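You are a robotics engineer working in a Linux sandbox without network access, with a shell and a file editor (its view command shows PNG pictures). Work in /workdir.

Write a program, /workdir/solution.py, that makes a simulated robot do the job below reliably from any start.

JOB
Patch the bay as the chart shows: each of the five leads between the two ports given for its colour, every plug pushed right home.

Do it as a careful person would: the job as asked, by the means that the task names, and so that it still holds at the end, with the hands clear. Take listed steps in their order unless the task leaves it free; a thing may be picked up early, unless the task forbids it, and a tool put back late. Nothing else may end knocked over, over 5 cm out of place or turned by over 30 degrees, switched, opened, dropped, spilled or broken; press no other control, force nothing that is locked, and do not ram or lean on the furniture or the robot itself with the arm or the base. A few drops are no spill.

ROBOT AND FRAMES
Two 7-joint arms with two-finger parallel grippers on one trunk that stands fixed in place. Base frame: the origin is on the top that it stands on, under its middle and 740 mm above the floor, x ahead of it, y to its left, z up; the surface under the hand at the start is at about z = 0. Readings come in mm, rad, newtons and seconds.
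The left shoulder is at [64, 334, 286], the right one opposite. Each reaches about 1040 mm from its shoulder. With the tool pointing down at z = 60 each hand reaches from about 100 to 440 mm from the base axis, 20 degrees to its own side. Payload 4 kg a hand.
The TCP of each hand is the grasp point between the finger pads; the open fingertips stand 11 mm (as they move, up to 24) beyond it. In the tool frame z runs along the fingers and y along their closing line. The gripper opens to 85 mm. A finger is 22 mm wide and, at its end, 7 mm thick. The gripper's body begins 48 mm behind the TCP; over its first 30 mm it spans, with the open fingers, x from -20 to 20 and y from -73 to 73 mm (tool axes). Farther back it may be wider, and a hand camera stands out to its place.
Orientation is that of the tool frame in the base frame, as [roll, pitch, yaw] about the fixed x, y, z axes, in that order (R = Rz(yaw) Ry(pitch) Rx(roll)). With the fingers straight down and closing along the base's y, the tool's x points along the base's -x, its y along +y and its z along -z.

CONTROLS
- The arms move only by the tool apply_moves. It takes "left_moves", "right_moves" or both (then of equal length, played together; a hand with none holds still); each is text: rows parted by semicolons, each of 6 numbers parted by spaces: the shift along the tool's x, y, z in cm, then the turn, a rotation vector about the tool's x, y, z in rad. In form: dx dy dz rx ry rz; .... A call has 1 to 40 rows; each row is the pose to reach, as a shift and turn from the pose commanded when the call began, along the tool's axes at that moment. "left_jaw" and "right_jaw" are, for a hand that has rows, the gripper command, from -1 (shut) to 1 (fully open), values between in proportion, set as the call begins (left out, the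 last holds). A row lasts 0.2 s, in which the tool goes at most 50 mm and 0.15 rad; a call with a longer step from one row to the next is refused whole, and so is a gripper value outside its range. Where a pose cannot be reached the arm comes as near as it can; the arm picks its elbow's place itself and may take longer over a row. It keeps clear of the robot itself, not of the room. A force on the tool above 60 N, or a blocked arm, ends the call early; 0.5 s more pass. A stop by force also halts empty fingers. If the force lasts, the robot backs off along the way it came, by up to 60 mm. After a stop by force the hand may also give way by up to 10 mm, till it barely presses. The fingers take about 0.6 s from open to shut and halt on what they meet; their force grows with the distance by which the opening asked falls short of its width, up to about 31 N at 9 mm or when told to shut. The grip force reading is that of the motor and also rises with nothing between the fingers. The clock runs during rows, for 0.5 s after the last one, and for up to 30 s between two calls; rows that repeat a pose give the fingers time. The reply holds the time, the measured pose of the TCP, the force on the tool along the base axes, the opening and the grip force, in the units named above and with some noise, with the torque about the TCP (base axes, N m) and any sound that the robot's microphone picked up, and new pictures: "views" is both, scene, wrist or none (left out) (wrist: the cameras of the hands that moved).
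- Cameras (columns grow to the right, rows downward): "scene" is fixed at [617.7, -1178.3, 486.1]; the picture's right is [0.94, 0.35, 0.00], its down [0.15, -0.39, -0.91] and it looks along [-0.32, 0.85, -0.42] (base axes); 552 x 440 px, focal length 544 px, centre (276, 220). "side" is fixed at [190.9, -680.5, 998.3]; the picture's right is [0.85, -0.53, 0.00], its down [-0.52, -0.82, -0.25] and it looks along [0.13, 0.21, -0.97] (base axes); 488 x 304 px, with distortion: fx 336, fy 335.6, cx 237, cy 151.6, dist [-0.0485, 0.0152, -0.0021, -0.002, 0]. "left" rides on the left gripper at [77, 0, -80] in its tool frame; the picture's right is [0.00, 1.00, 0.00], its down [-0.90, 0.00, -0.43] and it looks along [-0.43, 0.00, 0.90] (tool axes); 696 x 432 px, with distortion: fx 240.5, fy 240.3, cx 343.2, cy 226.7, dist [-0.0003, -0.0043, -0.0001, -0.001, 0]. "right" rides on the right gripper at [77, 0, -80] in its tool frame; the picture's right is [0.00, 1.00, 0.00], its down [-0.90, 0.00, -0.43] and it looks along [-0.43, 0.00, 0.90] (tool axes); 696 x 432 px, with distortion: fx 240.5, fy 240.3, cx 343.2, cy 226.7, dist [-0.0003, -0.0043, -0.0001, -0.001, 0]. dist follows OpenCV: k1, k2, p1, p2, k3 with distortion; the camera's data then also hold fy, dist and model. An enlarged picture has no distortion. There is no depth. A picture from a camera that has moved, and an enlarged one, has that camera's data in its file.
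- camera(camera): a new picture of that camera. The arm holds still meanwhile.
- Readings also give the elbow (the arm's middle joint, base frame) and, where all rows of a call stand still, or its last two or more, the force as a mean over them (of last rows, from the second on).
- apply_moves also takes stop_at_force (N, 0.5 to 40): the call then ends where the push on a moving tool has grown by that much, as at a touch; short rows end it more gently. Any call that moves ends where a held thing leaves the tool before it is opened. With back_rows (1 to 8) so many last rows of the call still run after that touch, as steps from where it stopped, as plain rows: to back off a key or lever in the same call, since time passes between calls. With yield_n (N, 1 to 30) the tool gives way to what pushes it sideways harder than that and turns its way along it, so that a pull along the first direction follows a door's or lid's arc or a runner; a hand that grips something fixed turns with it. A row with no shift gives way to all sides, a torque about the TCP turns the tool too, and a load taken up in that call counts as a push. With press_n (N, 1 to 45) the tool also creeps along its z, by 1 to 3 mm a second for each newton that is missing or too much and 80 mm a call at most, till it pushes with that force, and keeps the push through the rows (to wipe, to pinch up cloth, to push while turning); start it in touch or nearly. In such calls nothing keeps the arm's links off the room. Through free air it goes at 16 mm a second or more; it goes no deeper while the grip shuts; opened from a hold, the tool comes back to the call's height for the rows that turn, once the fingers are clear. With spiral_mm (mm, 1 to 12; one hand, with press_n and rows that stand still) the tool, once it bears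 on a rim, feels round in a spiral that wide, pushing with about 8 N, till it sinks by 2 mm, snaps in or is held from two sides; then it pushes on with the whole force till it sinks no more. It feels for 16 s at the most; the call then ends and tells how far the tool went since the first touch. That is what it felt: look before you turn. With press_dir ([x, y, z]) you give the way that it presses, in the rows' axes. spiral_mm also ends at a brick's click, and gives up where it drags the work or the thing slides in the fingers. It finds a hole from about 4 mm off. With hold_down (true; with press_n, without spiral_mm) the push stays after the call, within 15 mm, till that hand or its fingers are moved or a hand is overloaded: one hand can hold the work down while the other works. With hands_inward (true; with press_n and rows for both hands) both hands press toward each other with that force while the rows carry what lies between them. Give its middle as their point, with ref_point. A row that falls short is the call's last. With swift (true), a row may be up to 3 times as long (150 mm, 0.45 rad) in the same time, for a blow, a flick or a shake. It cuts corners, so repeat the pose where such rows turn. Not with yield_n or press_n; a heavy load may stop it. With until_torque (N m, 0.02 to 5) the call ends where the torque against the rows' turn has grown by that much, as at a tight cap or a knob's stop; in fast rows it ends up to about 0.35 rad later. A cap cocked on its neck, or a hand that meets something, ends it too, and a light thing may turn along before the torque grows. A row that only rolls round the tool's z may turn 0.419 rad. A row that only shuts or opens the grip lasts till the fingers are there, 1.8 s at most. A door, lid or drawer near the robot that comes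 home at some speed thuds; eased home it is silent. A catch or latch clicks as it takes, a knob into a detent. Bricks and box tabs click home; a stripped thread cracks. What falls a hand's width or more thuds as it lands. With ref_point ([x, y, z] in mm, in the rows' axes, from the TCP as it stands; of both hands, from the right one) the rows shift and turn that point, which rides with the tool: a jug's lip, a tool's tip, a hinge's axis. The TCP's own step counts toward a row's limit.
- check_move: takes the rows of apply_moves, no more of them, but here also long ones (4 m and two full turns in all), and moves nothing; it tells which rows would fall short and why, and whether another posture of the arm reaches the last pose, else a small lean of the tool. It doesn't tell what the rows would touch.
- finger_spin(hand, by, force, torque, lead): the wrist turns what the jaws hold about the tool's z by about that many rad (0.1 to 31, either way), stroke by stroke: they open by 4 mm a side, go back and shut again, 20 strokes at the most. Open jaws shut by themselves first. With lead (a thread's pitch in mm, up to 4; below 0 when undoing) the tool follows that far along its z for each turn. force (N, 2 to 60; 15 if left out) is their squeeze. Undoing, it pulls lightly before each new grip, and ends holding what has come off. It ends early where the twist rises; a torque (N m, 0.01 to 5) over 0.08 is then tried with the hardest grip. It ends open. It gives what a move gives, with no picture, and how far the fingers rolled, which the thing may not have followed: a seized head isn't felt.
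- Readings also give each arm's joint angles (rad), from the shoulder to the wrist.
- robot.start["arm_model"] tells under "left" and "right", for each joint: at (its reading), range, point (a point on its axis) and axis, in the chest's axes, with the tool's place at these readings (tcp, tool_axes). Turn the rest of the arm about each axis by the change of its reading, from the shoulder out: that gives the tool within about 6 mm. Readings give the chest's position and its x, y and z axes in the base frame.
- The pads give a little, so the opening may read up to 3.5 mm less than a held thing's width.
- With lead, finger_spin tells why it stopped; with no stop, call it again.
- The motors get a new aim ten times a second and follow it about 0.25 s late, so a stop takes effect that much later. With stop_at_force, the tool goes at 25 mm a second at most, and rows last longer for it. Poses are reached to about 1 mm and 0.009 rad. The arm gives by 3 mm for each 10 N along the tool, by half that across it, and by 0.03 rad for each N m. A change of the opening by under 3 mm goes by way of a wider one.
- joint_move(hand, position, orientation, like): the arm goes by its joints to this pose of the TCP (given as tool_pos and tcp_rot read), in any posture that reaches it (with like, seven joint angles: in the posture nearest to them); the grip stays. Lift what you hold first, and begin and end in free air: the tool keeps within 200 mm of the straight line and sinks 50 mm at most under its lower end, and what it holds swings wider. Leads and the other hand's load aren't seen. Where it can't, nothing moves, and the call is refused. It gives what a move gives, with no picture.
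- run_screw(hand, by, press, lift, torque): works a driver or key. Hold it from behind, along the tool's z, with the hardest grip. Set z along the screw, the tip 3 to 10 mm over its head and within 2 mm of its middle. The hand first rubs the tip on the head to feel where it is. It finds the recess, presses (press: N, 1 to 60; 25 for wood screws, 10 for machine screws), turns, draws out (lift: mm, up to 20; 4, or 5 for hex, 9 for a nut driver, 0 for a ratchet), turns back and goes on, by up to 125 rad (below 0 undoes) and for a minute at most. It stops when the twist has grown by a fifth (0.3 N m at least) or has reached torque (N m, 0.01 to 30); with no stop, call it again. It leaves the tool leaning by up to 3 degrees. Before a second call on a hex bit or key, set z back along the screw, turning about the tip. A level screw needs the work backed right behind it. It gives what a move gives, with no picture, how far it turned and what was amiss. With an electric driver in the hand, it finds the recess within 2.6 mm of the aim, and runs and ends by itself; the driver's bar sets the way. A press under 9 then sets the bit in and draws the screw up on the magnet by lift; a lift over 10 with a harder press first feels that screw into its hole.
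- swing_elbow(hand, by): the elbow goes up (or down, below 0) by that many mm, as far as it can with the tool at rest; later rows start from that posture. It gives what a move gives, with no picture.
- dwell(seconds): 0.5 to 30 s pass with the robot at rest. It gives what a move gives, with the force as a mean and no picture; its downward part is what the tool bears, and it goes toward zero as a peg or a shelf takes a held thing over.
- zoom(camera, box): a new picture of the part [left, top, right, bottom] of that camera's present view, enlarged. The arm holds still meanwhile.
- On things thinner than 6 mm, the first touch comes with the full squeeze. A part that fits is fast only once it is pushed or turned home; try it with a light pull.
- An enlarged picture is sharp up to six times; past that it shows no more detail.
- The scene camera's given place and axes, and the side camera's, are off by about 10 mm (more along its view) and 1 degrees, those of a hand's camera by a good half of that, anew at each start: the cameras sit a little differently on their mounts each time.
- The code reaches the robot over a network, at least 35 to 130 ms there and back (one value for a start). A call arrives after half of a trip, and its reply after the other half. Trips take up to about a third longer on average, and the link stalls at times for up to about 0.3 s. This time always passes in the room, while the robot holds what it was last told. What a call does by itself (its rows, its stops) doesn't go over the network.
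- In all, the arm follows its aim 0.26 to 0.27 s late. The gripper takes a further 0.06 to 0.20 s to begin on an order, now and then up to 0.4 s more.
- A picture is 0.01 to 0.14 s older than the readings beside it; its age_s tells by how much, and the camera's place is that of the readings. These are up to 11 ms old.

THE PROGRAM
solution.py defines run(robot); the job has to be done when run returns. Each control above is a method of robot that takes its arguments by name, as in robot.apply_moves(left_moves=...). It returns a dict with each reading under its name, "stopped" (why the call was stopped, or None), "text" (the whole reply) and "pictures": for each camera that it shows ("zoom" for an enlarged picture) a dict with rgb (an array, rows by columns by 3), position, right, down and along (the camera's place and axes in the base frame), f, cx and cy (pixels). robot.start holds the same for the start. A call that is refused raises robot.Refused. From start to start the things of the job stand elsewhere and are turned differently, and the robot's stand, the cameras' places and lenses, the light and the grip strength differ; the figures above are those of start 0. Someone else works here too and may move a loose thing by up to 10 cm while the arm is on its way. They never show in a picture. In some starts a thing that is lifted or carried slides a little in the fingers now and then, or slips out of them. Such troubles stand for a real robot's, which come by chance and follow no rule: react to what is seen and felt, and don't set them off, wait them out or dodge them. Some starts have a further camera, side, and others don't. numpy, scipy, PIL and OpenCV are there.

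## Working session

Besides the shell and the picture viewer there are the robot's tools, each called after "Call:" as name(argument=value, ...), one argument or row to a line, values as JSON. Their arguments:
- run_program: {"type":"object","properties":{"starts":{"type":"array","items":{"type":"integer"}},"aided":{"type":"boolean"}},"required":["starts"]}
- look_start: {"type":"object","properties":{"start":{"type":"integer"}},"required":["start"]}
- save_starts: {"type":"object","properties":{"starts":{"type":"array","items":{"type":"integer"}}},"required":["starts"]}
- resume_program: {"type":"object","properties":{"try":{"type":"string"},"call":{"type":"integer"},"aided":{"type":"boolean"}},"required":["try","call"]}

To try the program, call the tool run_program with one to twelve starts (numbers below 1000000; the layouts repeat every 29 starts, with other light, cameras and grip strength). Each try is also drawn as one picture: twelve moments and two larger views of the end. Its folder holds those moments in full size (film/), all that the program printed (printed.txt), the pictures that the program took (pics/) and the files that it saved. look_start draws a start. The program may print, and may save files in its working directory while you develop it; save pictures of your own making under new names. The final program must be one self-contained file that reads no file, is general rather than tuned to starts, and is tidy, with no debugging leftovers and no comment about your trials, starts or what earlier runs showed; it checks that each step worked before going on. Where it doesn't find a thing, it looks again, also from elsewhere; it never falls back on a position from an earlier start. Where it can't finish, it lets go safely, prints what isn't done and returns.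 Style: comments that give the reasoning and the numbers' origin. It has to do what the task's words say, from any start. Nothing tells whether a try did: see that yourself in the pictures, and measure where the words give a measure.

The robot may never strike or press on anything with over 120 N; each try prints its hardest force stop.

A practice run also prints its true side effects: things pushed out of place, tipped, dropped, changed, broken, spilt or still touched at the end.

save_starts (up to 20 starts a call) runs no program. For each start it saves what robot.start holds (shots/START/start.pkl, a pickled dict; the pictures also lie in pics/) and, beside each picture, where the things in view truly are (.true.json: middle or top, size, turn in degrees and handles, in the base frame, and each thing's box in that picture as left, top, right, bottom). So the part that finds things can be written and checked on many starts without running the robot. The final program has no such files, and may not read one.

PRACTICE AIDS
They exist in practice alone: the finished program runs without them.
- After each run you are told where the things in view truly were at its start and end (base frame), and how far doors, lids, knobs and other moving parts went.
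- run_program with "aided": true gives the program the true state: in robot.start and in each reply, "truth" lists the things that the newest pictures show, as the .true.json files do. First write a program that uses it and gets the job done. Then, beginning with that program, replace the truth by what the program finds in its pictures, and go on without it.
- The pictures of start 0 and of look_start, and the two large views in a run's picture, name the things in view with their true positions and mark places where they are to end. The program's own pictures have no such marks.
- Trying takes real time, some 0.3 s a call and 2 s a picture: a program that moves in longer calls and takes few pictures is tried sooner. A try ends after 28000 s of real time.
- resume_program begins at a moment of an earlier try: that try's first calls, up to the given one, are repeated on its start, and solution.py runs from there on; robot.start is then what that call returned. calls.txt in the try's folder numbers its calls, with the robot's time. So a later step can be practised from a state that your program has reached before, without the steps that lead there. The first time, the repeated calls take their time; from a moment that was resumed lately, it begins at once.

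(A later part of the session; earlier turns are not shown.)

Call:
run_program(
  starts=[145,146,148,150,151,152,153,156,158,159],
)

```text
start 145: the program ran to its end; ended at 932 s after 270 calls; force stops 0; side effects: none; picture: runs/019_start145/film.png
truly, at the start (base frame, mm): red patch lead middle [213.0, -445.0, 3.0]; red plug middle [284.0, -337.0, 7.0], turned -43.0 degrees; red plug middle [317.0, -369.0, 7.0], turned -43.0 degrees; yellow patch lead middle [478.0, -671.0, 3.0]; yellow plug middle [511.0, -546.0, 7.0], turned -25.0 degrees; yellow plug middle [553.0, -566.0, 7.0], turned -25.0 degrees; green patch lead middle [248.0, -264.0, 3.0]; green plug middle [274.0, -138.0, 7.0], turned -22.0 degrees; green plug middle [317.0, -156.0, 7.0], turned -22.0 degrees; blue patch lead middle [340.0, -579.0, 3.0]; blue plug middle [430.0, -486.0, 7.0], turned -54.0 degrees; blue plug middle [457.0, -523.0, 7.0], turned -54.0 degrees; purple patch lead middle [293.0, -474.0, 3.0]; purple plug middle [371.0, -371.0, 7.0], turned -48.0 degrees; purple plug middle [402.0, -405.0, 7.0], turned -48.0 degrees; patch chart middle [600.0, -155.0, 166.0], turned -39.0 degrees
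truly, at the end (base frame, mm): red patch lead middle [358.0, -418.0, 22.0]; red plug middle [330.0, -252.0, 40.0], turned -44.0 degrees; red plug middle [523.0, -441.0, 40.0], turned -45.0 degrees; yellow patch lead middle [347.0, -430.0, 20.0]; yellow plug middle [356.0, -278.0, 40.0], turned -44.0 degrees; yellow plug middle [497.0, -415.0, 40.0], turned -45.0 degrees; green patch lead middle [409.0, -470.0, 28.0]; green plug middle [383.0, -304.0, 40.0], turned -44.0 degrees; green plug middle [576.0, -493.0, 40.0], turned -44.0 degrees; blue patch lead middle [400.0, -480.0, 20.0]; blue plug middle [409.0, -330.0, 40.0], turned -44.0 degrees; blue plug middle [550.0, -467.0, 40.0], turned -45.0 degrees; purple patch lead middle [449.0, -527.0, 19.0]; purple plug middle [462.0, -381.0, 40.0], turned -44.0 degrees; purple plug middle [603.0, -519.0, 40.0], turned -45.0 degrees; patch bay middle [523.0, -354.0, 44.0], turned -44.0 degrees
TEST slip z92 | TEST slip z173 | done: all ten plugs are home

start 146: the program ran to its end; ended at 818 s after 249 calls; force stops 0; side effects: none; picture: runs/019_start146/film.png
truly, at the start (base frame, mm): red patch lead middle [195.0, -394.0, 3.0]; red plug middle [309.0, -334.0, 7.0], turned -72.0 degrees; red plug middle [323.0, -378.0, 7.0], turned -72.0 degrees; yellow patch lead middle [447.0, -717.0, 3.0]; yellow plug middle [478.0, -592.0, 7.0], turned -24.0 degrees; yellow plug middle [520.0, -611.0, 7.0], turned -24.0 degrees; green patch lead middle [143.0, -398.0, 5.0]; green plug middle [212.0, -288.0, 7.0], turned -40.0 degrees; green plug middle [247.0, -323.0, 7.0], turned -48.0 degrees; blue patch lead middle [401.0, -591.0, 3.0]; blue plug middle [463.0, -478.0, 7.0], turned -39.0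 degrees; blue plug middle [499.0, -507.0, 7.0], turned -39.0 degrees; purple patch lead middle [324.0, -524.0, 3.0]; purple plug middle [402.0, -421.0, 7.0], turned -47.0 degrees; purple plug middle [433.0, -455.0, 7.0], turned -47.0 degrees; patch bay middle [484.0, -315.0, 44.0], turned -46.0 degrees
truly, at the end (base frame, mm): red patch lead middle [319.0, -368.0, 21.0]; red plug middle [298.0, -202.0, 40.0], turned -46.0 degrees; red plug middle [483.0, -399.0, 40.0], turned -47.0 degrees; yellow patch lead middle [307.0, -379.0, 21.0]; yellow plug middle [323.0, -229.0, 40.0], turned -47.0 degrees; yellow plug middle [458.0, -372.0, 40.0], turned -46.0 degrees; green patch lead middle [369.0, -424.0, 25.0]; green plug middle [348.0, -256.0, 40.0], turned -46.0 degrees; green plug middle [534.0, -453.0, 40.0], turned -47.0 degrees; blue patch lead middle [357.0, -432.0, 19.0]; blue plug middle [374.0, -283.0, 40.0], turned -46.0 degrees; blue plug middle [509.0, -426.0, 40.0], turned -47.0 degrees; purple patch lead middle [409.0, -487.0, 20.0]; purple plug middle [424.0, -336.0, 40.0], turned -46.0 degrees; purple plug middle [559.0, -480.0, 40.0], turned -47.0 degrees; patch bay middle [486.0, -312.0, 44.0], turned -47.0 degrees
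TEST slip z93 | TEST slip z143 | done: all ten plugs are home

start 148: the program ran to its end; ended at 1888 s after 552 calls; force stops 1, the hardest at 130 N; side effects: none; picture: runs/019_start148/film.png
truly, at the start (base frame, mm): red patch lead middle [231.0, -455.0, 3.0]; red plug middle [300.0, -346.0, 7.0], turned -43.0 degrees; red plug middle [333.0, -377.0, 7.0], turned -43.0 degrees; yellow patch lead middle [400.0, -641.0, 3.0]; yellow plug middle [500.0, -559.0, 7.0], turned -61.0 degrees; yellow plug middle [522.0, -600.0, 7.0], turned -61.0 degrees; green patch lead middle [161.0, -408.0, 3.0]; green plug middle [196.0, -284.0, 7.0], turned -26.0 degrees; green plug middle [237.0, -304.0, 7.0], turned -26.0 degrees; blue patch lead middle [391.0, -557.0, 3.0]; blue plug middle [463.0, -450.0, 7.0], turned -44.0 degrees; blue plug middle [496.0, -483.0, 7.0], turned -44.0 degrees; purple patch lead middle [298.0, -486.0, 3.0]; purple plug middle [376.0, -384.0, 7.0], turned -48.0 degrees; purple plug middle [407.0, -418.0, 7.0], turned -48.0 degrees; patch chart middle [650.0, -194.0, 166.0], turned -47.0 degrees
truly, at the end (base frame, mm): red patch lead middle [329.0, -364.0, 24.0]; red plug middle [302.0, -206.0, 40.0], turned -43.0 degrees; red plug middle [499.0, -391.0, 40.0], turned -43.0 degrees; yellow patch lead middle [316.0, -385.0, 21.0]; yellow plug middle [329.0, -231.0, 40.0], turned -43.0 degrees; yellow plug middle [463.0, -375.0, 39.0], turned -44.0 degrees; green patch lead middle [388.0, -422.0, 22.0]; green plug middle [356.0, -256.0, 40.0], turned -43.0 degrees; green plug middle [553.0, -441.0, 40.0], turned -44.0 degrees; blue patch lead middle [377.0, -432.0, 17.0]; blue plug middle [383.0, -281.0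, 40.0], turned -43.0 degrees; blue plug middle [526.0, -416.0, 40.0], turned -43.0 degrees; purple patch lead middle [434.0, -489.0, 12.0]; purple plug middle [439.0, -338.0, 24.0], turned 47.0 degrees; purple plug middle [580.0, -467.0, 40.0], turned -43.0 degrees; patch bay middle [497.0, -303.0, 44.0], turned -43.0 degrees
 a red plug | laying red lead out afresh | lead could not be taken all way | moving a red plug | fingers missed plug in port 7 | fingers missed plug in port 7 | fingers missed plug in port 7 | fingers missed plug in port 7 | fingers missed plug in port 7 | fingers missed plug in port 7 | fingers missed plug in port 6 | fingers missed plug in port 6 | fingers missed plug in port 6 | fingers missed plug in port 6 | fingers missed plug in port 6 | fingers missed plug in port 6 | not done: yellow plug is not home in port 7 | not done: purple plug is not home in port 6

start 150: the program ran to its end; ended at 1411 s after 497 calls; force stops 0; side effects: patch green a on the floor; patch green b on the floor; picture: runs/019_start150/film.png
truly, at the start (base frame, mm): red patch lead middle [269.0, -443.0, 3.0]; red plug middle [342.0, -336.0, 7.0], turned -44.0 degrees; red plug middle [374.0, -368.0, 7.0], turned -44.0 degrees; yellow patch lead middle [536.0, -698.0, 3.0]; yellow plug middle [554.0, -570.0, 7.0], turned -18.0 degrees; yellow plug middle [598.0, -584.0, 7.0], turned -18.0 degrees; green patch lead middle [201.0, -261.0, 3.0]; green plug middle [261.0, -146.0, 7.0], turned -38.0 degrees; green plug middle [297.0, -174.0, 7.0], turned -38.0 degrees; blue patch lead middle [392.0, -585.0, 3.0]; blue plug middle [469.0, -482.0, 7.0], turned -47.0 degrees; blue plug middle [501.0, -516.0, 7.0], turned -47.0 degrees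; purple patch lead middle [301.0, -535.0, 3.0]; purple plug middle [381.0, -434.0, 7.0], turned -49.0 degrees; purple plug middle [412.0, -468.0, 7.0], turned -49.0 degrees; patch bay middle [528.0, -344.0, 44.0], turned -44.0 degrees
truly, at the end (base frame, mm): red patch lead middle [367.0, -405.0, 21.0]; red plug middle [336.0, -241.0, 40.0], turned -43.0 degrees; red plug middle [531.0, -429.0, 40.0], turned -44.0 degrees; yellow patch lead middle [354.0, -417.0, 20.0]; yellow plug middle [363.0, -266.0, 40.0], turned -44.0 degrees; yellow plug middle [504.0, -403.0, 40.0], turned -44.0 degrees; green patch lead middle [247.0, -758.0, -733.0]; green plug middle [272.0, -617.0, -730.0], turned -171.0 degrees; green plug middle [112.0, -686.0, -733.0], turned -132.0 degrees; blue patch lead middle [406.0, -468.0, 23.0]; blue plug middle [416.0, -318.0, 40.0], turned -44.0 degrees; blue plug middle [557.0, -455.0, 40.0], turned -44.0 degrees; purple patch lead middle [459.0, -519.0, 19.0]; purple plug middle [469.0, -369.0, 40.0], turned -44.0 degrees; purple plug middle [610.0, -506.0, 40.0], turned -44.0 degrees; patch bay middle [530.0, -342.0, 44.0], turned -44.0 degrees
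und | no green plug was found | no green plug was found | no green plug was found | no green plug was found | no green plug was found | no green plug was found | no green plug was found | no green plug was found | no green plug was found | no green plug was found | no green plug was found | no green plug was found | no green plug was found | no green plug was found | no green plug was found | no green plug was found | no green plug was found | no green plug was found | no green plug was found | no green plug was found | no green plug was found | no green plug was found | no green plug was found | not done: green plug is not home in port 3 | not done: green plug is not home in port 10

start 151: the program ran to its end; ended at 899 s after 247 calls; force stops 0; side effects: none; picture: runs/019_start151/film.png
truly, at the start (base frame, mm): red patch lead middle [191.0, -441.0, 4.0]; red plug middle [280.0, -349.0, 7.0], turned -54.0 degrees; red plug middle [308.0, -386.0, 7.0], turned -57.0 degrees; yellow patch lead middle [469.0, -657.0, 3.0]; yellow plug middle [553.0, -558.0, 7.0], turned -51.0 degrees; yellow plug middle [582.0, -594.0, 7.0], turned -51.0 degrees; green patch lead middle [157.0, -399.0, 4.0]; green plug middle [217.0, -284.0, 7.0], turned -37.0 degrees; green plug middle [252.0, -314.0, 7.0], turned -38.0 degrees; blue patch lead middle [382.0, -613.0, 3.0]; blue plug middle [423.0, -491.0, 7.0], turned -29.0 degrees; blue plug middle [464.0, -513.0, 7.0], turned -29.0 degrees; purple patch lead middle [270.0, -501.0, 3.0]; purple plug middle [351.0, -400.0, 7.0], turned -49.0 degrees; purple plug middle [381.0, -435.0, 7.0], turned -49.0 degrees; patch chart middle [586.0, -128.0, 166.0], turned -42.0 degrees
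truly, at the end (base frame, mm): red patch lead middle [330.0, -379.0, 25.0]; red plug middle [297.0, -213.0, 40.0], turned -42.0 degrees; red plug middle [496.0, -396.0, 40.0], turned -43.0 degrees; yellow patch lead middle [318.0, -389.0, 22.0]; yellow plug middle [324.0, -238.0, 40.0], turned -42.0 degrees; yellow plug middle [469.0, -371.0, 40.0], turned -42.0 degrees; green patch lead middle [384.0, -429.0, 26.0]; green plug middle [351.0, -263.0, 40.0], turned -42.0 degrees; green plug middle [550.0, -446.0, 40.0], turned -43.0 degrees; blue patch lead middle [374.0, -439.0, 19.0]; blue plug middle [378.0, -288.0, 40.0], turned -42.0 degrees; blue plug middle [523.0, -421.0, 40.0], turned -43.0 degrees; purple patch lead middle [429.0, -488.0, 17.0]; purple plug middle [433.0, -338.0, 40.0], turned -42.0 degrees; purple plug middle [578.0, -471.0, 40.0], turned -43.0 degrees; patch bay middle [493.0, -309.0, 44.0], turned -43.0 degrees
TEST slip z94 | done: all ten plugs are home

start 152: the program ran to its end; ended at 1837 s after 530 calls; force stops 0; side effects: none; picture: runs/019_start152/film.png
truly, at the start (base frame, mm): red patch lead middle [240.0, -494.0, 5.0]; red plug middle [284.0, -367.0, 7.0], turned -30.0 degrees; red plug middle [318.0, -399.0, 7.0], turned -23.0 degrees; yellow patch lead middle [417.0, -680.0, 3.0]; yellow plug middle [494.0, -577.0, 7.0], turned -47.0 degrees; yellow plug middle [526.0, -610.0, 7.0], turned -47.0 degrees; green patch lead middle [196.0, -352.0, 3.0]; green plug middle [254.0, -237.0, 7.0], turned -37.0 degrees; green plug middle [291.0, -265.0, 7.0], turned -37.0 degrees; blue patch lead middle [371.0, -549.0, 3.0]; blue plug middle [460.0, -455.0, 7.0], turned -54.0 degrees; blue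 plug middle [487.0, -493.0, 7.0], turned -54.0 degrees; purple patch lead middle [327.0, -481.0, 4.0]; purple plug middle [404.0, -380.0, 7.0], turned -43.0 degrees; purple plug middle [437.0, -412.0, 7.0], turned -49.0 degrees; patch chart middle [624.0, -159.0, 166.0], turned -44.0 degrees
truly, at the end (base frame, mm): red patch lead middle [328.0, -362.0, 28.0]; red plug middle [494.0, -389.0, 40.0], turned 134.0 degrees; red plug middle [304.0, -196.0, 40.0], turned 134.0 degrees; yellow patch lead middle [317.0, -372.0, 20.0]; yellow plug middle [330.0, -222.0, 40.0], turned -45.0 degrees; yellow plug middle [468.0, -363.0, 40.0], turned -46.0 degrees; green patch lead middle [380.0, -416.0, 25.0]; green plug middle [356.0, -249.0, 40.0], turned -45.0 degrees; green plug middle [546.0, -442.0, 40.0], turned -46.0 degrees; blue patch lead middle [380.0, -433.0, 20.0]; blue plug middle [382.0, -275.0, 40.0], turned -45.0 degrees; blue plug middle [520.0, -415.0, 40.0], turned -45.0 degrees; purple patch lead middle [414.0, -462.0, 22.0]; purple plug middle [434.0, -328.0, 40.0], turned -46.0 degrees; purple plug middle [572.0, -468.0, 40.0], turned -46.0 degrees; patch bay middle [495.0, -302.0, 44.0], turned -46.0 degrees
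lead could not be taken all way | lead could not be taken all way | lead could not be taken all way | lead could not be taken all way | lead could not be taken all way | moving a red plug | moving a red plug | moving a red plug | moving a red plug | moving a red plug | moving a red plug | moving a red plug | moving a red plug | moving a red plug | moving a red plug | moving a red plug | moving a red plug | done: all ten plugs are home

start 153: the program ran to its end; ended at 1020 s after 282 calls; force stops 0; side effects: none; picture: runs/019_start153/film.png
truly, at the start (base frame, mm): red patch lead middle [270.0, -443.0, 3.0]; red plug middle [340.0, -332.0, 7.0], turned -37.0 degrees; red plug middle [370.0, -366.0, 7.0], turned -43.0 degrees; yellow patch lead middle [463.0, -629.0, 3.0]; yellow plug middle [545.0, -530.0, 7.0], turned -50.0 degrees; yellow plug middle [575.0, -565.0, 7.0], turned -50.0 degrees; green patch lead middle [174.0, -413.0, 3.0]; green plug middle [194.0, -286.0, 7.0], turned -20.0 degrees; green plug middle [238.0, -301.0, 7.0], turned -20.0 degrees; blue patch lead middle [400.0, -578.0, 3.0]; blue plug middle [465.0, -467.0, 7.0], turned -41.0 degrees; blue plug middle [500.0, -497.0, 7.0], turned -41.0 degrees; purple patch lead middle [324.0, -496.0, 3.0]; purple plug middle [400.0, -393.0, 7.0], turned -46.0 degrees; purple plug middle [433.0, -425.0, 7.0], turned -49.0 degrees; patch chart middle [637.0, -192.0, 166.0], turned -46.0 degrees
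truly, at the end (base frame, mm): red patch lead middle [319.0, -342.0, 20.0]; red plug middle [295.0, -177.0, 40.0], turned -45.0 degrees; red plug middle [484.0, -370.0, 40.0], turned -46.0 degrees; yellow patch lead middle [307.0, -354.0, 20.0]; yellow plug middle [320.0, -204.0, 40.0], turned -45.0 degrees; yellow plug middle [459.0, -344.0, 40.0], turned -46.0 degrees; green patch lead middle [370.0, -397.0, 25.0]; green plug middle [346.0, -230.0, 40.0], turned -45.0 degrees; green plug middle [536.0, -423.0, 40.0], turned -46.0 degrees; blue patch lead middle [358.0, -405.0, 19.0]; blue plug middle [372.0, -256.0, 40.0], turned -45.0 degrees; blue plug middle [510.0, -397.0, 40.0], turned -46.0 degrees; purple patch lead middle [412.0, -461.0, 20.0]; purple plug middle [424.0, -309.0, 40.0], turned -45.0 degrees; purple plug middle [562.0, -449.0, 40.0], turned -46.0 degrees; patch bay middle [486.0, -283.0, 44.0], turned -45.0 degrees
TEST slip z92 | TEST slip z92 | lead could not be taken all way | TEST slip z92 | done: all ten plugs are home

start 156: the program ran to its end; ended at 1363 s after 567 calls; force stops 0; side effects: none; picture: runs/019_start156/film.png
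truly, at the start (base frame, mm): red patch lead middle [205.0, -431.0, 4.0]; red plug middle [297.0, -339.0, 7.0], turned -52.0 degrees; red plug middle [320.0, -376.0, 7.0], turned -54.0 degrees; yellow patch lead middle [476.0, -678.0, 3.0]; yellow plug middle [521.0, -557.0, 7.0], turned -31.0 degrees; yellow plug middle [560.0, -581.0, 7.0], turned -31.0 degrees; green patch lead middle [178.0, -375.0, 4.0]; green plug middle [210.0, -246.0, 7.0], turned -20.0 degrees; green plug middle [242.0, -269.0, 7.0], turned -19.0 degrees; blue patch lead middle [352.0, -576.0, 3.0]; blue plug middle [437.0, -479.0, 7.0], turned -51.0 degrees; blue plug middle [465.0, -515.0, 7.0], turned -51.0 degrees; purple patch lead middle [304.0, -494.0, 3.0]; purple plug middle [374.0, -385.0, 7.0], turned -43.0 degrees; purple plug middle [407.0, -416.0, 7.0], turned -43.0 degrees; patch chart middle [614.0, -169.0, 166.0], turned -45.0 degrees
truly, at the end (base frame, mm): red patch lead middle [335.0, -385.0, 30.0]; red plug middle [498.0, -400.0, 40.0], turned 139.0 degrees; red plug middle [294.0, -222.0, 40.0], turned -41.0 degrees; yellow patch lead middle [320.0, -397.0, 21.0]; yellow plug middle [321.0, -247.0, 40.0], turned -41.0 degrees; yellow plug middle [471.0, -376.0, 40.0], turned -41.0 degrees; green patch lead middle [228.0, -375.0, 5.0]; green plug middle [191.0, -259.0, 7.0], turned -157.0 degrees; green plug middle [216.0, -247.0, 7.0], turned -177.0 degrees; blue patch lead middle [376.0, -446.0, 21.0]; blue plug middle [378.0, -295.0, 40.0], turned -41.0 degrees; blue plug middle [526.0, -425.0, 40.0], turned -42.0 degrees; purple patch lead middle [433.0, -495.0, 19.0]; purple plug middle [434.0, -344.0, 40.0], turned -41.0 degrees; purple plug middle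 [582.0, -473.0, 40.0], turned -41.0 degrees; patch bay middle [493.0, -313.0, 44.0], turned -41.0 degrees
lug | no way to get hold of a green plug | no way to get hold of a green plug | no way to get hold of a green plug | no way to get hold of a green plug | no way to get hold of a green plug | no way to get hold of a green plug | no way to get hold of a green plug | no way to get hold of a green plug | no way to get hold of a green plug | no way to get hold of a green plug | no way to get hold of a green plug | no way to get hold of a green plug | no way to get hold of a green plug | not done: green plug is not home in port 3 | not done: green plug is not home in port 10

start 158: the program ran to its end; ended at 895 s after 280 calls; force stops 0; side effects: none; picture: runs/019_start158/film.png
truly, at the start (base frame, mm): red patch lead middle [217.0, -473.0, 3.0]; red plug middle [298.0, -372.0, 7.0], turned -49.0 degrees; red plug middle [328.0, -407.0, 7.0], turned -49.0 degrees; yellow patch lead middle [515.0, -704.0, 3.0]; yellow plug middle [531.0, -576.0, 7.0], turned -18.0 degrees; yellow plug middle [575.0, -590.0, 7.0], turned -18.0 degrees; green patch lead middle [173.0, -408.0, 3.0]; green plug middle [214.0, -286.0, 7.0], turned -29.0 degrees; green plug middle [254.0, -308.0, 7.0], turned -29.0 degrees; blue patch lead middle [438.0, -635.0, 3.0]; blue plug middle [454.0, -507.0, 7.0], turned -17.0 degrees; blue plug middle [498.0, -520.0, 7.0], turned -17.0 degrees; purple patch lead middle [306.0, -512.0, 3.0]; purple plug middle [386.0, -410.0, 7.0], turned -48.0 degrees; purple plug middle [416.0, -445.0, 7.0], turned -48.0 degrees; patch chart middle [646.0, -184.0, 166.0], turned -45.0 degrees
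truly, at the end (base frame, mm): red patch lead middle [360.0, -393.0, 21.0]; red plug middle [346.0, -226.0, 40.0], turned -49.0 degrees; red plug middle [523.0, -431.0, 40.0], turned -50.0 degrees; yellow patch lead middle [347.0, -402.0, 20.0]; yellow plug middle [370.0, -254.0, 40.0], turned -49.0 degrees; yellow plug middle [498.0, -403.0, 40.0], turned -50.0 degrees; green patch lead middle [407.0, -451.0, 27.0]; green plug middle [394.0, -282.0, 40.0], turned -49.0 degrees; green plug middle [571.0, -487.0, 40.0], turned -50.0 degrees; blue patch lead middle [395.0, -458.0, 20.0]; blue plug middle [418.0, -310.0, 40.0], turned -49.0 degrees; blue plug middle [547.0, -459.0, 40.0], turned -50.0 degrees; purple patch lead middle [445.0, -516.0, 22.0]; purple plug middle [467.0, -366.0, 40.0], turned -49.0 degrees; purple plug middle [595.0, -515.0, 40.0], turned -50.0 degrees; patch bay middle [530.0, -344.0, 44.0], turned -49.0 degrees
TEST slip z92 | TEST slip z93 | TEST slip z92 | lead could not be taken all way | done: all ten plugs are home

start 159: the program ran to its end; ended at 996 s after 287 calls; force stops 0; side effects: none; picture: runs/019_start159/film.png
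truly, at the start (base frame, mm): red patch lead middle [245.0, -485.0, 3.0]; red plug middle [300.0, -368.0, 7.0], turned -35.0 degrees; red plug middle [337.0, -394.0, 7.0], turned -35.0 degrees; yellow patch lead middle [465.0, -641.0, 3.0]; yellow plug middle [540.0, -536.0, 7.0], turned -46.0 degrees; yellow plug middle [572.0, -569.0, 7.0], turned -46.0 degrees; green patch lead middle [190.0, -201.0, 3.0]; green plug middle [291.0, -122.0, 7.0], turned -62.0 degrees; green plug middle [313.0, -162.0, 7.0], turned -62.0 degrees; blue patch lead middle [371.0, -615.0, 3.0]; blue plug middle [436.0, -504.0, 7.0], turned -41.0 degrees; blue plug middle [471.0, -534.0, 7.0], turned -41.0 degrees; purple patch lead middle [325.0, -552.0, 3.0]; purple plug middle [382.0, -436.0, 7.0], turned -36.0 degrees; purple plug middle [419.0, -463.0, 7.0], turned -36.0 degrees; patch chart middle [628.0, -170.0, 166.0], turned -47.0 degrees
truly, at the end (base frame, mm): red patch lead middle [362.0, -394.0, 24.0]; red plug middle [347.0, -226.0, 40.0], turned -48.0 degrees; red plug middle [526.0, -429.0, 40.0], turned -49.0 degrees; yellow patch lead middle [353.0, -406.0, 22.0]; yellow plug middle [372.0, -254.0, 40.0], turned -48.0 degrees; yellow plug middle [502.0, -402.0, 40.0], turned -49.0 degrees; green patch lead middle [410.0, -450.0, 27.0]; green plug middle [396.0, -282.0, 40.0], turned -48.0 degrees; green plug middle [575.0, -485.0, 40.0], turned -49.0 degrees; blue patch lead middle [401.0, -460.0, 19.0]; blue plug middle [420.0, -309.0, 40.0], turned -48.0 degrees; blue plug middle [550.0, -457.0, 40.0], turned -49.0 degrees; purple patch lead middle [448.0, -514.0, 18.0]; purple plug middle [469.0, -365.0, 40.0], turned -48.0 degrees; purple plug middle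 [599.0, -513.0, 40.0], turned -49.0 degrees; patch bay middle [532.0, -342.0, 44.0], turned -49.0 degrees
TEST slip z93 | TEST slip z92 | TEST slip z450 | moving a green plug | done: all ten plugs are home
```

```bash
cd /workdir; grep -v '^   ' runs/019_start148/log.txt | grep  'CHOOSE\|GRIP\|>>\|LIFT\|SLIP\|UNTW' | grep -v 'chart:' | cut -c1-150 | uniq | head -120; grep -n 'N ' runs/019_start148/log.txt | grep -i 'force\|block' | head
```

```text
UNTWIST [0.67, 0.2, 1.04, 1.75, -0.19, 1.29, -1.89]
CHOOSE purple ['purple [-37.2 -73.1   7. ] hd -6 pitch 0.00 sc 1.50', 'purple [  8.8 -78.1   7. ] hd -6 pitch 0.00 sc 1.50'] 0
GRIP [   6.9 -100.3    6.9] hd -6 tilt 0.08 roll 0.00 gap 22.0 cost 1.1 draw [[7.0, -102.0, 32.0]]
>> purple plug put into port 11
CHOOSE purple ['purple [-44.6 -70.6   7. ] hd 48 pitch 0.00 sc 1.50'] 0
GRIP [-26.4 -85.6   6.6] hd 47 tilt 0.08 roll -0.00 gap 22.0 cost 1.1 draw [[-25.0, -87.0, 32.0]]
>> purple plug put into port 6
CHOOSE red ['red [-119.9  -96.     7. ] hd -0 pitch 0.00 sc 1.50', 'red [-73.9 -96.    7. ] hd -0 pitch 0.00 sc 1.50'] 0
GRIP [ -74.1 -118.9    6.8] hd -1 tilt 0.08 roll 0.00 gap 22.0 cost 1.1 draw [[-74.0, -120.0, 32.0]]
SLIP at [ -74.9 -120.2   91.2] gap 0.0
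>> TEST slip z91
CHOOSE red ['red [-119.9  -96.     7. ] hd -0 pitch 0.00 sc 1.50', 'red [-80.7 -92.1   7. ] hd 6 pitch 0.00 sc 1.50'] 1
GRIP [ -78.4 -114.2    6.9] hd 6 tilt 0.08 roll 0.00 gap 22.0 cost 1.1 draw [[-78.0, -116.0, 32.0]]
SLIP at [ 61.2 -66.6  92.2] gap 0.0
>> TEST slip z92
CHOOSE blue ['blue [ 75.8 -63.1   7. ] hd -6 pitch 0.00 sc 1.48', 'blue [117.1 -65.    7. ] hd -0 pitch 0.00 sc 1.41'] 0
GRIP [ 73.  -89.9   7. ] hd -5 tilt 0.08 roll -0.00 gap 22.0 cost 2.4 draw [[73.0, -91.0, 32.0]]
LIFT
>> blue plug put into port 4
CHOOSE blue ['blue [  81.5 -302.     7. ] hd -114 pitch 0.00 sc 1.48'] 0
GRIP [  59.9 -291.8    6.9] hd -92 tilt 0.08 roll 0.00 gap 33.66161170022443 cost 1.1 draw [[39.0, -291.0, 32.0]]
>> blue plug put into port 9
CHOOSE red ['red [-129.6  -93.6    7. ] hd 48 pitch 0.00 sc 1.50', 'red [ 53.8 -31.1   7. ] hd -6 pitch 0.00 sc 1.50'] 2
GRIP [-111.9 -109.7    6.6] hd 45 tilt 0.20 roll -0.00 gap 22.0 cost 1.5 draw [[-109.0, -112.0, 33.0]]
LIFT
>> the lead could not be taken all the way
UNTWIST [0.67, 0.21, 1.04, 1.74, -0.19, 1.3, -1.89]
CHOOSE red ['red [-120.8  -90.4    7. ] hd 24 pitch 0.00 sc 1.50', 'red [ -90.3 -105.3    7. ] hd 42 pitch 0.00 sc 1.20'] 3
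GRIP none
GRIP [ -90.2 -155.5    7. ] hd 23 tilt 0.08 roll 0.10 gap 13.0 cost 2.3 draw [[-79.0, -176.0, 114.0], [27.0, -248.0, 124.0], [45.0, -260.0, 37.0]]
>> moving a red plug into the open
CHOOSE red ['red [ -84.9 -101.2    7. ] hd 36 pitch 0.00 sc 1.39', 'red [ -74.2 -223.2    7. ] hd 108 pitch 0.00 sc 1.50'] 4
GRIP none
GRIP [ -51.  -215.7    6.9] hd 110 tilt 0.08 roll 0.00 gap 22.0 cost 1.1 draw [[-50.0, -215.0, 32.0]]
>> red plug put into port 8
CHOOSE red ['red [ -87.3 -102.3    7. ] hd 42 pitch 0.00 sc 1.12'] 0
GRIP none
>> there is no way to get hold of a red plug
CHOOSE red ['red [ -87.3 -102.3    7. ] hd 42 pitch 0.00 sc 1.12'] 1
GRIP none
>> there is no way to get hold of a red plug
CHOOSE red ['red [ -87.3 -104.3    7. ] hd 42 pitch 0.00 sc 1.05'] 2
GRIP none
>> there is no way to get hold of a red plug
CHOOSE red ['red [ -87.3 -103.3    7. ] hd 42 pitch 0.00 sc 1.06'] 3
>> laying the red lead out afresh
SLIP at [ 61.4 -72.   89.9] gap 0.0
>> TEST slip z90
CHOOSE red ['red [-128.  -209.9    7. ] hd 90 pitch 0.00 sc 1.50', 'red [ 38.3 -49.    7. ] hd 54 pitch 0.00 sc 1.50'] 4
GRIP [-103.5 -209.9    6.9] hd 92 tilt 0.20 roll 0.00 gap 22.0 cost 1.5 draw [[-84.0, -209.0, 33.0]]
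LIFT
>> the lead could not be taken all the way
UNTWIST [0.65, 0.2, 1.02, 1.75, -0.18, 1.29, -1.9]
CHOOSE green ['green [-240.2 -119.8    7. ] hd 18 pitch 0.00 sc 1.50', 'green [-196.2 -106.8    7. ] hd 18 pitch 0.00 sc 1.50'] 0
GRIP [-189.  -128.2    6.7] hd 18 tilt -0.29 roll 0.10 gap 22.0 cost 2.8 draw [[-189.0, -121.0, 35.0]]
LIFT
>> green plug put into port 10
CHOOSE green ['green [-137.6 -159.4    7. ] hd 78 pitch 0.00 sc 1.48'] 0
GRIP [-115.1 -163.7    6.9] hd 81 tilt 0.20 roll -0.00 gap 22.0 cost 1.5 draw [[-111.0, -164.0, 33.0]]
>> green plug put into port 3
CHOOSE red ['red [-123.5 -199.     7. ] hd 66 pitch 0.00 sc 1.50', 'red [ -19.2 -208.1    7. ] hd -6 pitch 0.00 sc 1.42'] 5
GRIP [-103.2 -207.6    6.8] hd 65 tilt 0.20 roll -0.00 gap 22.0 cost 1.5 draw [[-100.0, -209.0, 33.0]]
LIFT
>> the lead could not be taken all the way
UNTWIST [0.65, 0.21, 1.03, 1.74, -0.19, 1.31, -1.88]
CHOOSE red ['red [-129.5 -198.     7. ] hd 66 pitch 0.00 sc 1.50', 'red [ -62.5 -222.4    7. ] hd 12 pitch 0.00 sc 1.13'] 6
GRIP [-110.  -203.9    7.9] hd 70 tilt 0.20 roll 0.00 gap 22.0 cost 2.1 draw [[-107.0, -205.0, 33.0]]
LIFT
>> the lead could not be taken all the way
UNTWIST [0.68, 0.2, 1.05, 1.75, -0.19, 1.29, -1.88]
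CHOOSE red ['red [-134.6 -202.4    7. ] hd 78 pitch 0.00 sc 1.49', 'red [ -81.9 -224.2    7. ] hd 36 pitch 0.00 sc 1.40'] 7
GRIP [-119.1 -203.6    7.7] hd 85 tilt 0.20 roll 0.00 gap 22.0 cost 2.9 draw [[-115.0, -204.0, 33.0]]
>> red plug put into port 1
CHOOSE red ['red [-202.8 -115.8    7. ] hd -72 pitch 0.00 sc 1.46'] 0
GRIP none
>> there is no way to get hold of a red plug
CHOOSE red ['red [-202.8 -115.8    7. ] hd -72 pitch 0.00 sc 1.46'] 1
GRIP none
>> there is no way to get hold of a red plug
CHOOSE red ['red [-203.8 -115.8    7. ] hd -72 pitch 0.00 sc 1.45'] 2
GRIP none
>> there is no way to get hold of a red plug
CHOOSE red ['red [-203.8 -115.8    7. ] hd -72 pitch 0.00 sc 1.45'] 3
>> laying the red lead out afresh
>> the lead could not be taken all the way
CHOOSE red ['red [-241.  -126.2    7. ] hd -36 pitch 0.00 sc 1.50', 'red [-213.8 -101.1    7. ] hd 6 pitch 0.00 sc 1.50'] 4
GRIP none
GRIP [-255.4 -146.9    6.8] hd -16 tilt -0.37 roll 0.21 gap 30.693360880727752 cost 3.8 draw [[-247.0, -139.0, 37.0]]
>> red plug put into port 1
UNTWIST [0.68, 0.22, 1.05, 1.73, -0.2, 1.32, -1.89]
CHOOSE red ['red [-202.2  -35.8    7. ] hd 72 pitch 0.00 sc 1.48'] 0
GRIP none
GRIP [-126.7 -103.1    7. ] hd 12 tilt 0.08 roll 0.10 gap 13.0 cost 4.8 draw [[-118.0, -135.0, 152.0], [-36.0, -238.0, 162.0], [-70.0, -243.0, 37.0]]
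>> moving a red plug into the open
CHOOSE red ['red [  30.5 -215.1    7. ] hd -66 pitch 0.00 sc 1.50'] 1
GRIP [  10.6 -225.1    6.9] hd -69 tilt 0.08 roll -0.00 gap 22.0 cost 1.1 draw [[9.0, -226.0, 32.0]]
>> red plug put into port 8
CHOOSE yellow ['yellow [ 176.2 -119.8    7. ] hd -18 pitch 0.00 sc 1.50', 'yellow [ 219.2 -135.8    7. ] hd -18 pitch 0.00 sc 1.49'] 0
GRIP [ 168.8 -144.4    7.1] hd -19 tilt 0.08 roll -0.00 gap 22.0 cost 1.1 draw [[168.0, -146.0, 32.0]]
LIFT
>> yellow plug put into port 2
CHOOSE yellow ['yellow [  53.  -224.9    7. ] hd -90 pitch 0.00 sc 1.50'] 0
GRIP [  29.2 -226.2    6.7] hd -80 tilt 0.08 roll -0.00 gap 26.70804414675294 cost 1.1 draw [[28.0, -226.0, 32.0]]
>> yellow plug put into port 7
>> the fingers missed the plug in port 7
>> the fingers missed the plug in port 6
>> not done: the yellow plug is not home in port 7
>> not done: the purple plug is not home in port 6
647:   1549s plug_in/set_gap at [ 26.1 -36.9  62.9] F [-0.1 -0.3  0.5] gap 0.0 j7 -1.72 el 76 q2 0.6 row 1 : the force on the tool passed its limit at 130 N (the readings are from after the stop) heard: pop
```

```bash
cd /workdir; sed -n 630,690p runs/019_start148/log.txt | cut -c1-250; grep -B4 'could not be taken' runs/019_start148/log.txt | grep lead_through | cut -c1-220
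```

```text
CHOOSE yellow ['yellow [  53.  -224.9    7. ] hd -90 pitch 0.00 sc 1.50'] 0
   1515s look_down_on/hover at [  23.8 -177.   125.1] F [0.3 1.1 0.4] gap 85.0 j7 -1.89 el 94 q2 0.5  
MAP 87 look 
EXAMINE yellow [  53.2 -225.9    6.8] hd -89 pitch 0.00 sc 0.93 path 232
GRIP [  29.2 -226.2    6.7] hd -80 tilt 0.08 roll -0.00 gap 26.70804414675294 cost 1.1 draw [[28.0, -226.0, 32.0]]
   1519s close_on/hover at [  27.8 -226.1  125. ] F [-1.2 -0.4  0.5] gap 26.3 j7 -2.41 el 104 q2 0.4  
   1523s pick_up/close_on at [  26.7 -226.2   42.6] F [ 0.2  0.8 -0.7] gap 26.3 j7 -2.06 el 93 q2 0.6  
   1525s pick_up/close_on at [  28.  -226.5   24.6] F [0.5 0.5 0.7] gap 26.3 j7 -1.97 el 85 q2 0.6 row 1 : asked 
   1526s pick_up/close_on at [  27.9 -226.2   25.6] F [-0.8  1.  -0.5] gap 14.6 j7 -2.00 el 87 q2 0.6  
HELD 88 [-24.1   0.1  19.9] pitch -0.023 yaw -0.004 sc 0.85 tip [  82.4 -216.1    9. ]
   1538s lead_through/lead_through at [ 24.6 -65.4  59.2] F [0.8 1.2 0.1] gap 14.6 j7 -1.60 el 67 q2 0.6  
HELD 89 [-24.8   0.3  20.1] pitch -0.000 yaw -0.006 sc 0.88 tip [ 24.4 -10.1  40.4]
   1540s aim/aim at [ 25.  -58.3  59.6] F [-0.5  0.2  0.8] gap 14.6 j7 -1.65 el 69 q2 0.6  
AIM bay shift [ 0. -0.  0.] nuts [[25.0, 40.0, 90.0]]
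   1547s plug_in/press at [ 25.4 -36.3  60. ] F [-0.7 -1.  -0.2] gap 14.1 j7 -1.72 el 75 q2 0.6 row 3 : it sank and bears again, or is held from two sides 
PRESSED 7 8.0 tip [ 0.7 18.3 -0.6] room 35 -
   1548s plug_in/set_gap at [ 25.4 -36.3  59.9] F [0.  0.4 0.2] gap 18.7 j7 -1.72 el 75 q2 0.6  
   1549s plug_in/set_gap at [ 26.1 -36.9  62.9] F [-0.1 -0.3  0.5] gap 0.0 j7 -1.72 el 76 q2 0.6 row 1 : the force on the tool passed its limit at 130 N (the readings are from after the stop) heard: pop
   1568s push_home/press at [ 30.7 -10.   62.6] F [-2.2 -8.9  5.8] gap 0.0 j7 -1.75 el 77 q2 0.6  
PRESSED 7 14.0 tip [ 5.5 44.8  2.5] room 35 -
   1575s let_go/set_gap at [ 30.8 -10.   62.7] F [ 0.3 -0.5  0.8] gap 0.0 j7 -1.75 el 77 q2 0.6  
   1576s let_go/rise at [29.7 -9.3 67.7] F [-0.1 -1.3  0.2] gap 0.0 j7 -1.77 el 79 q2 0.6 row 2 : asked 
   1579s let_go/rise at [ 30.  -10.1 124.7] F [-0.  -0.3 -0.6] gap 0.0 j7 -1.84 el 78 q2 0.5  
>> yellow plug put into port 7
   1580s look_from/hover at [ -0.8 -60.5 160.3] F [-0.9 -0.2  0.9] gap 0.0 j7 -1.54 el 46 q2 0.3  
SIGHT [ 458.1 -342.9  -43.3]
   1582s look_down_on/hover at [ 25.2   1.3 123.6] F [-0.8 -0.  -0.1] gap 0.0 j7 -2.15 el 102 q2 0.7  
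INSPECT 7 yellow [ 25.4 -13.2  39.9] hd -1 pitch 0.00 sc 0.92 dx 0.9
   1584s grip_in_port/hover at [ 25.8 -48.3 126.3] F [-0.6  0.4  1. ] gap 0.0 j7 -1.70 el 62 q2 0.4  
   1587s make_sure/grip_in_port at [ 24.8 -43.3  73. ] F [-0.  -0.3  0. ] gap 0.0 j7 -1.61 el 61 q2 0.6  
   1588s make_sure/grip_in_port at [ 25.8 -43.2  55.8] F [ 0.3 -0.1 -0.1] gap 0.0 j7 -1.58 el 59 q2 0.6  
   1594s grip_in_port/set_gap at [ 26.  -43.   56.2] F [ 0.   0.1 -0.3] gap 0.0 j7 -1.58 el 63 q2 0.6  
>> the fingers missed the plug in port 7
   1601s let_go/set_gap at [ 26.  -43.   56.2] F [-0.2  0.1  0. ] gap 0.0 j7 -1.58 el 63 q2 0.6  
   1604s let_go/rise at [ 25.3 -44.9 124.7] F [-0.3  0.4 -0.3] gap 0.0 j7 -1.71 el 61 q2 0.4  
   1606s look_down_on/hover at [ 24.4   0.  124.9] F [ 0.1 -0.3  0.7] gap 0.0 j7 -2.15 el 101 q2 0.7  
INSPECT 7 yellow [ 25.4 -13.5  39.9] hd -1 pitch 0.00 sc 0.92 dx 0.9
   1608s grip_in_port/hover at [ 24.5 -48.8 125.8] F [ 0.1 -0.3  0. ] gap 0.0 j7 -1.70 el 60 q2 0.4  
   1610s make_sure/grip_in_port at [ 25.3 -43.6  72.8] F [ 0.  -0.8  0.9] gap 0.0 j7 -1.60 el 63 q2 0.6  
   1612s make_sure/grip_in_port at [ 25.1 -43.2  56. ] F [ 0.1  0.5 -0.5] gap 0.0 j7 -1.58 el 60 q2 0.6  
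   1618s grip_in_port/set_gap at [ 25.1 -42.9  56.1] F [-0.4 -0.1 -0.1] gap 0.0 j7 -1.57 el 59 q2 0.6  
>> the fingers missed the plug in port 7
   1624s let_go/set_gap at [ 25.1 -42.9  56.1] F [0.9 0.3 0.1] gap 0.0 j7 -1.57 el 59 q2 0.6  
   1628s let_go/rise at [ 25.1 -45.1 124.6] F [-0.3  0.3 -0.5] gap 0.0 j7 -1.70 el 64 q2 0.4  
   1629s look_down_on/hover at [ 24.1  -0.  126. ] F [-0.6 -0.3  0.2] gap 0.0 j7 -2.15 el 104 q2 0.7  
INSPECT 7 yellow [ 25.4 -13.1  39.9] hd -1 pitch 0.00 sc 0.92 dx 0.9
   1631s grip_in_port/hover at [ 25.5 -47.5 124.4] F [ 0.3  0.1 -1. ] gap 0.0 j7 -1.69 el 67 q2 0.4  
   1634s make_sure/grip_in_port at [ 25.4 -43.6  73.3] F [ 0.6 -0.3 -0.2] gap 0.0 j7 -1.59 el 66 q2 0.6  
   1635s make_sure/grip_in_port at [ 24.8 -43.2  55.9] F [ 0.1 -0.6 -0.9] gap 0.0 j7 -1.57 el 60 q2 0.6  
   1642s grip_in_port/set_gap at [ 24.8 -43.2  56.3] F [ 0.4 -0.7  0.3] gap 0.0 j7 -1.57 el 62 q2 0.6  
>> the fingers missed the plug in port 7
   1648s let_go/set_gap at [ 24.8 -43.2  56.2] F [-0.5  0.2 -0.4] gap 0.0 j7 -1.58 el 61 q2 0.6  
   1651s let_go/rise at [ 24.7 -44.8 125.1] F [0.7 0.8 0.1] gap 0.0 j7 -1.73 el 60 q2 0.4  
   1653s look_down_on/hover at [ 24.6   0.  124.1] F [-0.2  0.8  0.3] gap 0.0 j7 -2.15 el 99 q2 0.7  
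INSPECT 7 yellow [ 25.  -13.1  39.9] hd -1 pitch 0.00 sc 0.92 dx 0.5
   1655s grip_in_port/hover at [ 24.8 -48.4 125. ] F [ 0.3 -0.6 -0.9] gap 0.0 j7 -1.71 el 59 q2 0.4  
   1658s make_sure/grip_in_port at [ 24.9 -43.1  73.9] F [ 0.1 -0.  -0.2] gap 0.0 j7 -1.61 el 61 q2 0.5  
   1659s make_sure/grip_in_port at [ 24.7 -42.5  55.6] F [-0.4 -0.6 -0.8] gap 0.0 j7 -1.58 el 61 q2 0.6  
   1665s grip_in_port/set_gap at [ 24.7 -42.4  55.9] F [-0.9 -0.9 -1. ] gap 0.0 j7 -1.58 el 60 q2 0.6  
>> the fingers missed the plug in port 7
   1672s let_go/set_gap at [ 24.7 -42.4  55.9] F [-0.6  0.1  0.1] gap 0.0 j7 -1.58 el 60 q2 0.6  
   424s lead_through/lead_through at [   8.4 -158.3  449.4] F [-0.9 -0.2 -0.6] gap 13.8 j7 -1.48 el 17 q2 0.3  
   426s lead_through/lead_through at [  24.7 -163.3  449.7] F [-0.3  0.4 -0.9] gap 13.8 j7 -1.86 el -64 q2 0.4  
   449s lead_through/lead_through at [-108.5 -112.6   35.7] F [0.4 0.1 1.1] gap 13.8 j7 -1.44 el -83 q2 0.6 row 35 : asked 
   708s lead_through/lead_through at [  -0.6 -182.   447.6] F [-0.2 -0.5 -0.1] gap 13.8 j7 -1.33 el -55 q2 0.3  
   708s lead_through/lead_through at [   4.2 -180.   446.1] F [-0.   0.5 -0.7] gap 13.8 j7 -1.42 el -59 q2 0.3  
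   730s lead_through/lead_through at [ -99.4 -209.    30.6] F [-0.8 -0.   0.3] gap 13.8 j7 -0.68 el -84 q2 0.6  
   940s lead_through/lead_through at [  11.4 -182.   450.7] F [-0.4  0.4  0. ] gap 14.4 j7 -1.56 el -46 q2 0.3  
   942s lead_through/lead_through at [  17.  -180.6  451.1] F [-0.3  0.5 -0.6] gap 14.4 j7 -1.78 el -89 q2 0.4  
   964s lead_through/lead_through at [-100.4 -208.8   31.8] F [0.  0.4 0. ] gap 14.4 j7 -1.13 el -102 q2 0.6  
   1016s lead_through/lead_through at [ -14.4 -184.5  450. ] F [-0.   0.5  0.1] gap 14.0 j7 -1.52 el -88 q2 0.4  
   1017s lead_through/lead_through at [ -11.2 -184.2  451.2] F [ 0.7 -0.6 -1.1] gap 14.0 j7 -1.54 el -87 q2 0.4  
   1039s lead_through/lead_through at [-106.7 -205.    31.3] F [0.1 0.6 0. ] gap 14.0 j7 -1.03 el -97 q2 0.6  
   1175s lead_through/lead_through at [ -36.8 -134.2  449.2] F [ 0.5 -0.1 -1.1] gap 14.1 j7 -2.25 el -104 q2 -0.3  
   1178s lead_through/lead_through at [  26.7 -161.9  451.1] F [ 0.6  0.  -0.2] gap 14.1 j7 -1.99 el -64 q2 -0.4  
   1191s lead_through/lead_through at [-207.9  -69.4  399.7] F [-1.2 -0.  -1.7] gap 14.1 j7 -1.90 el 162 q2 0.4  
   1206s lead_through/lead_through at [-207.7  -69.6   61.5] F [-0.6  0.   0.8] gap 14.1 j7 -1.36 el 146 q2 0.6  
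```

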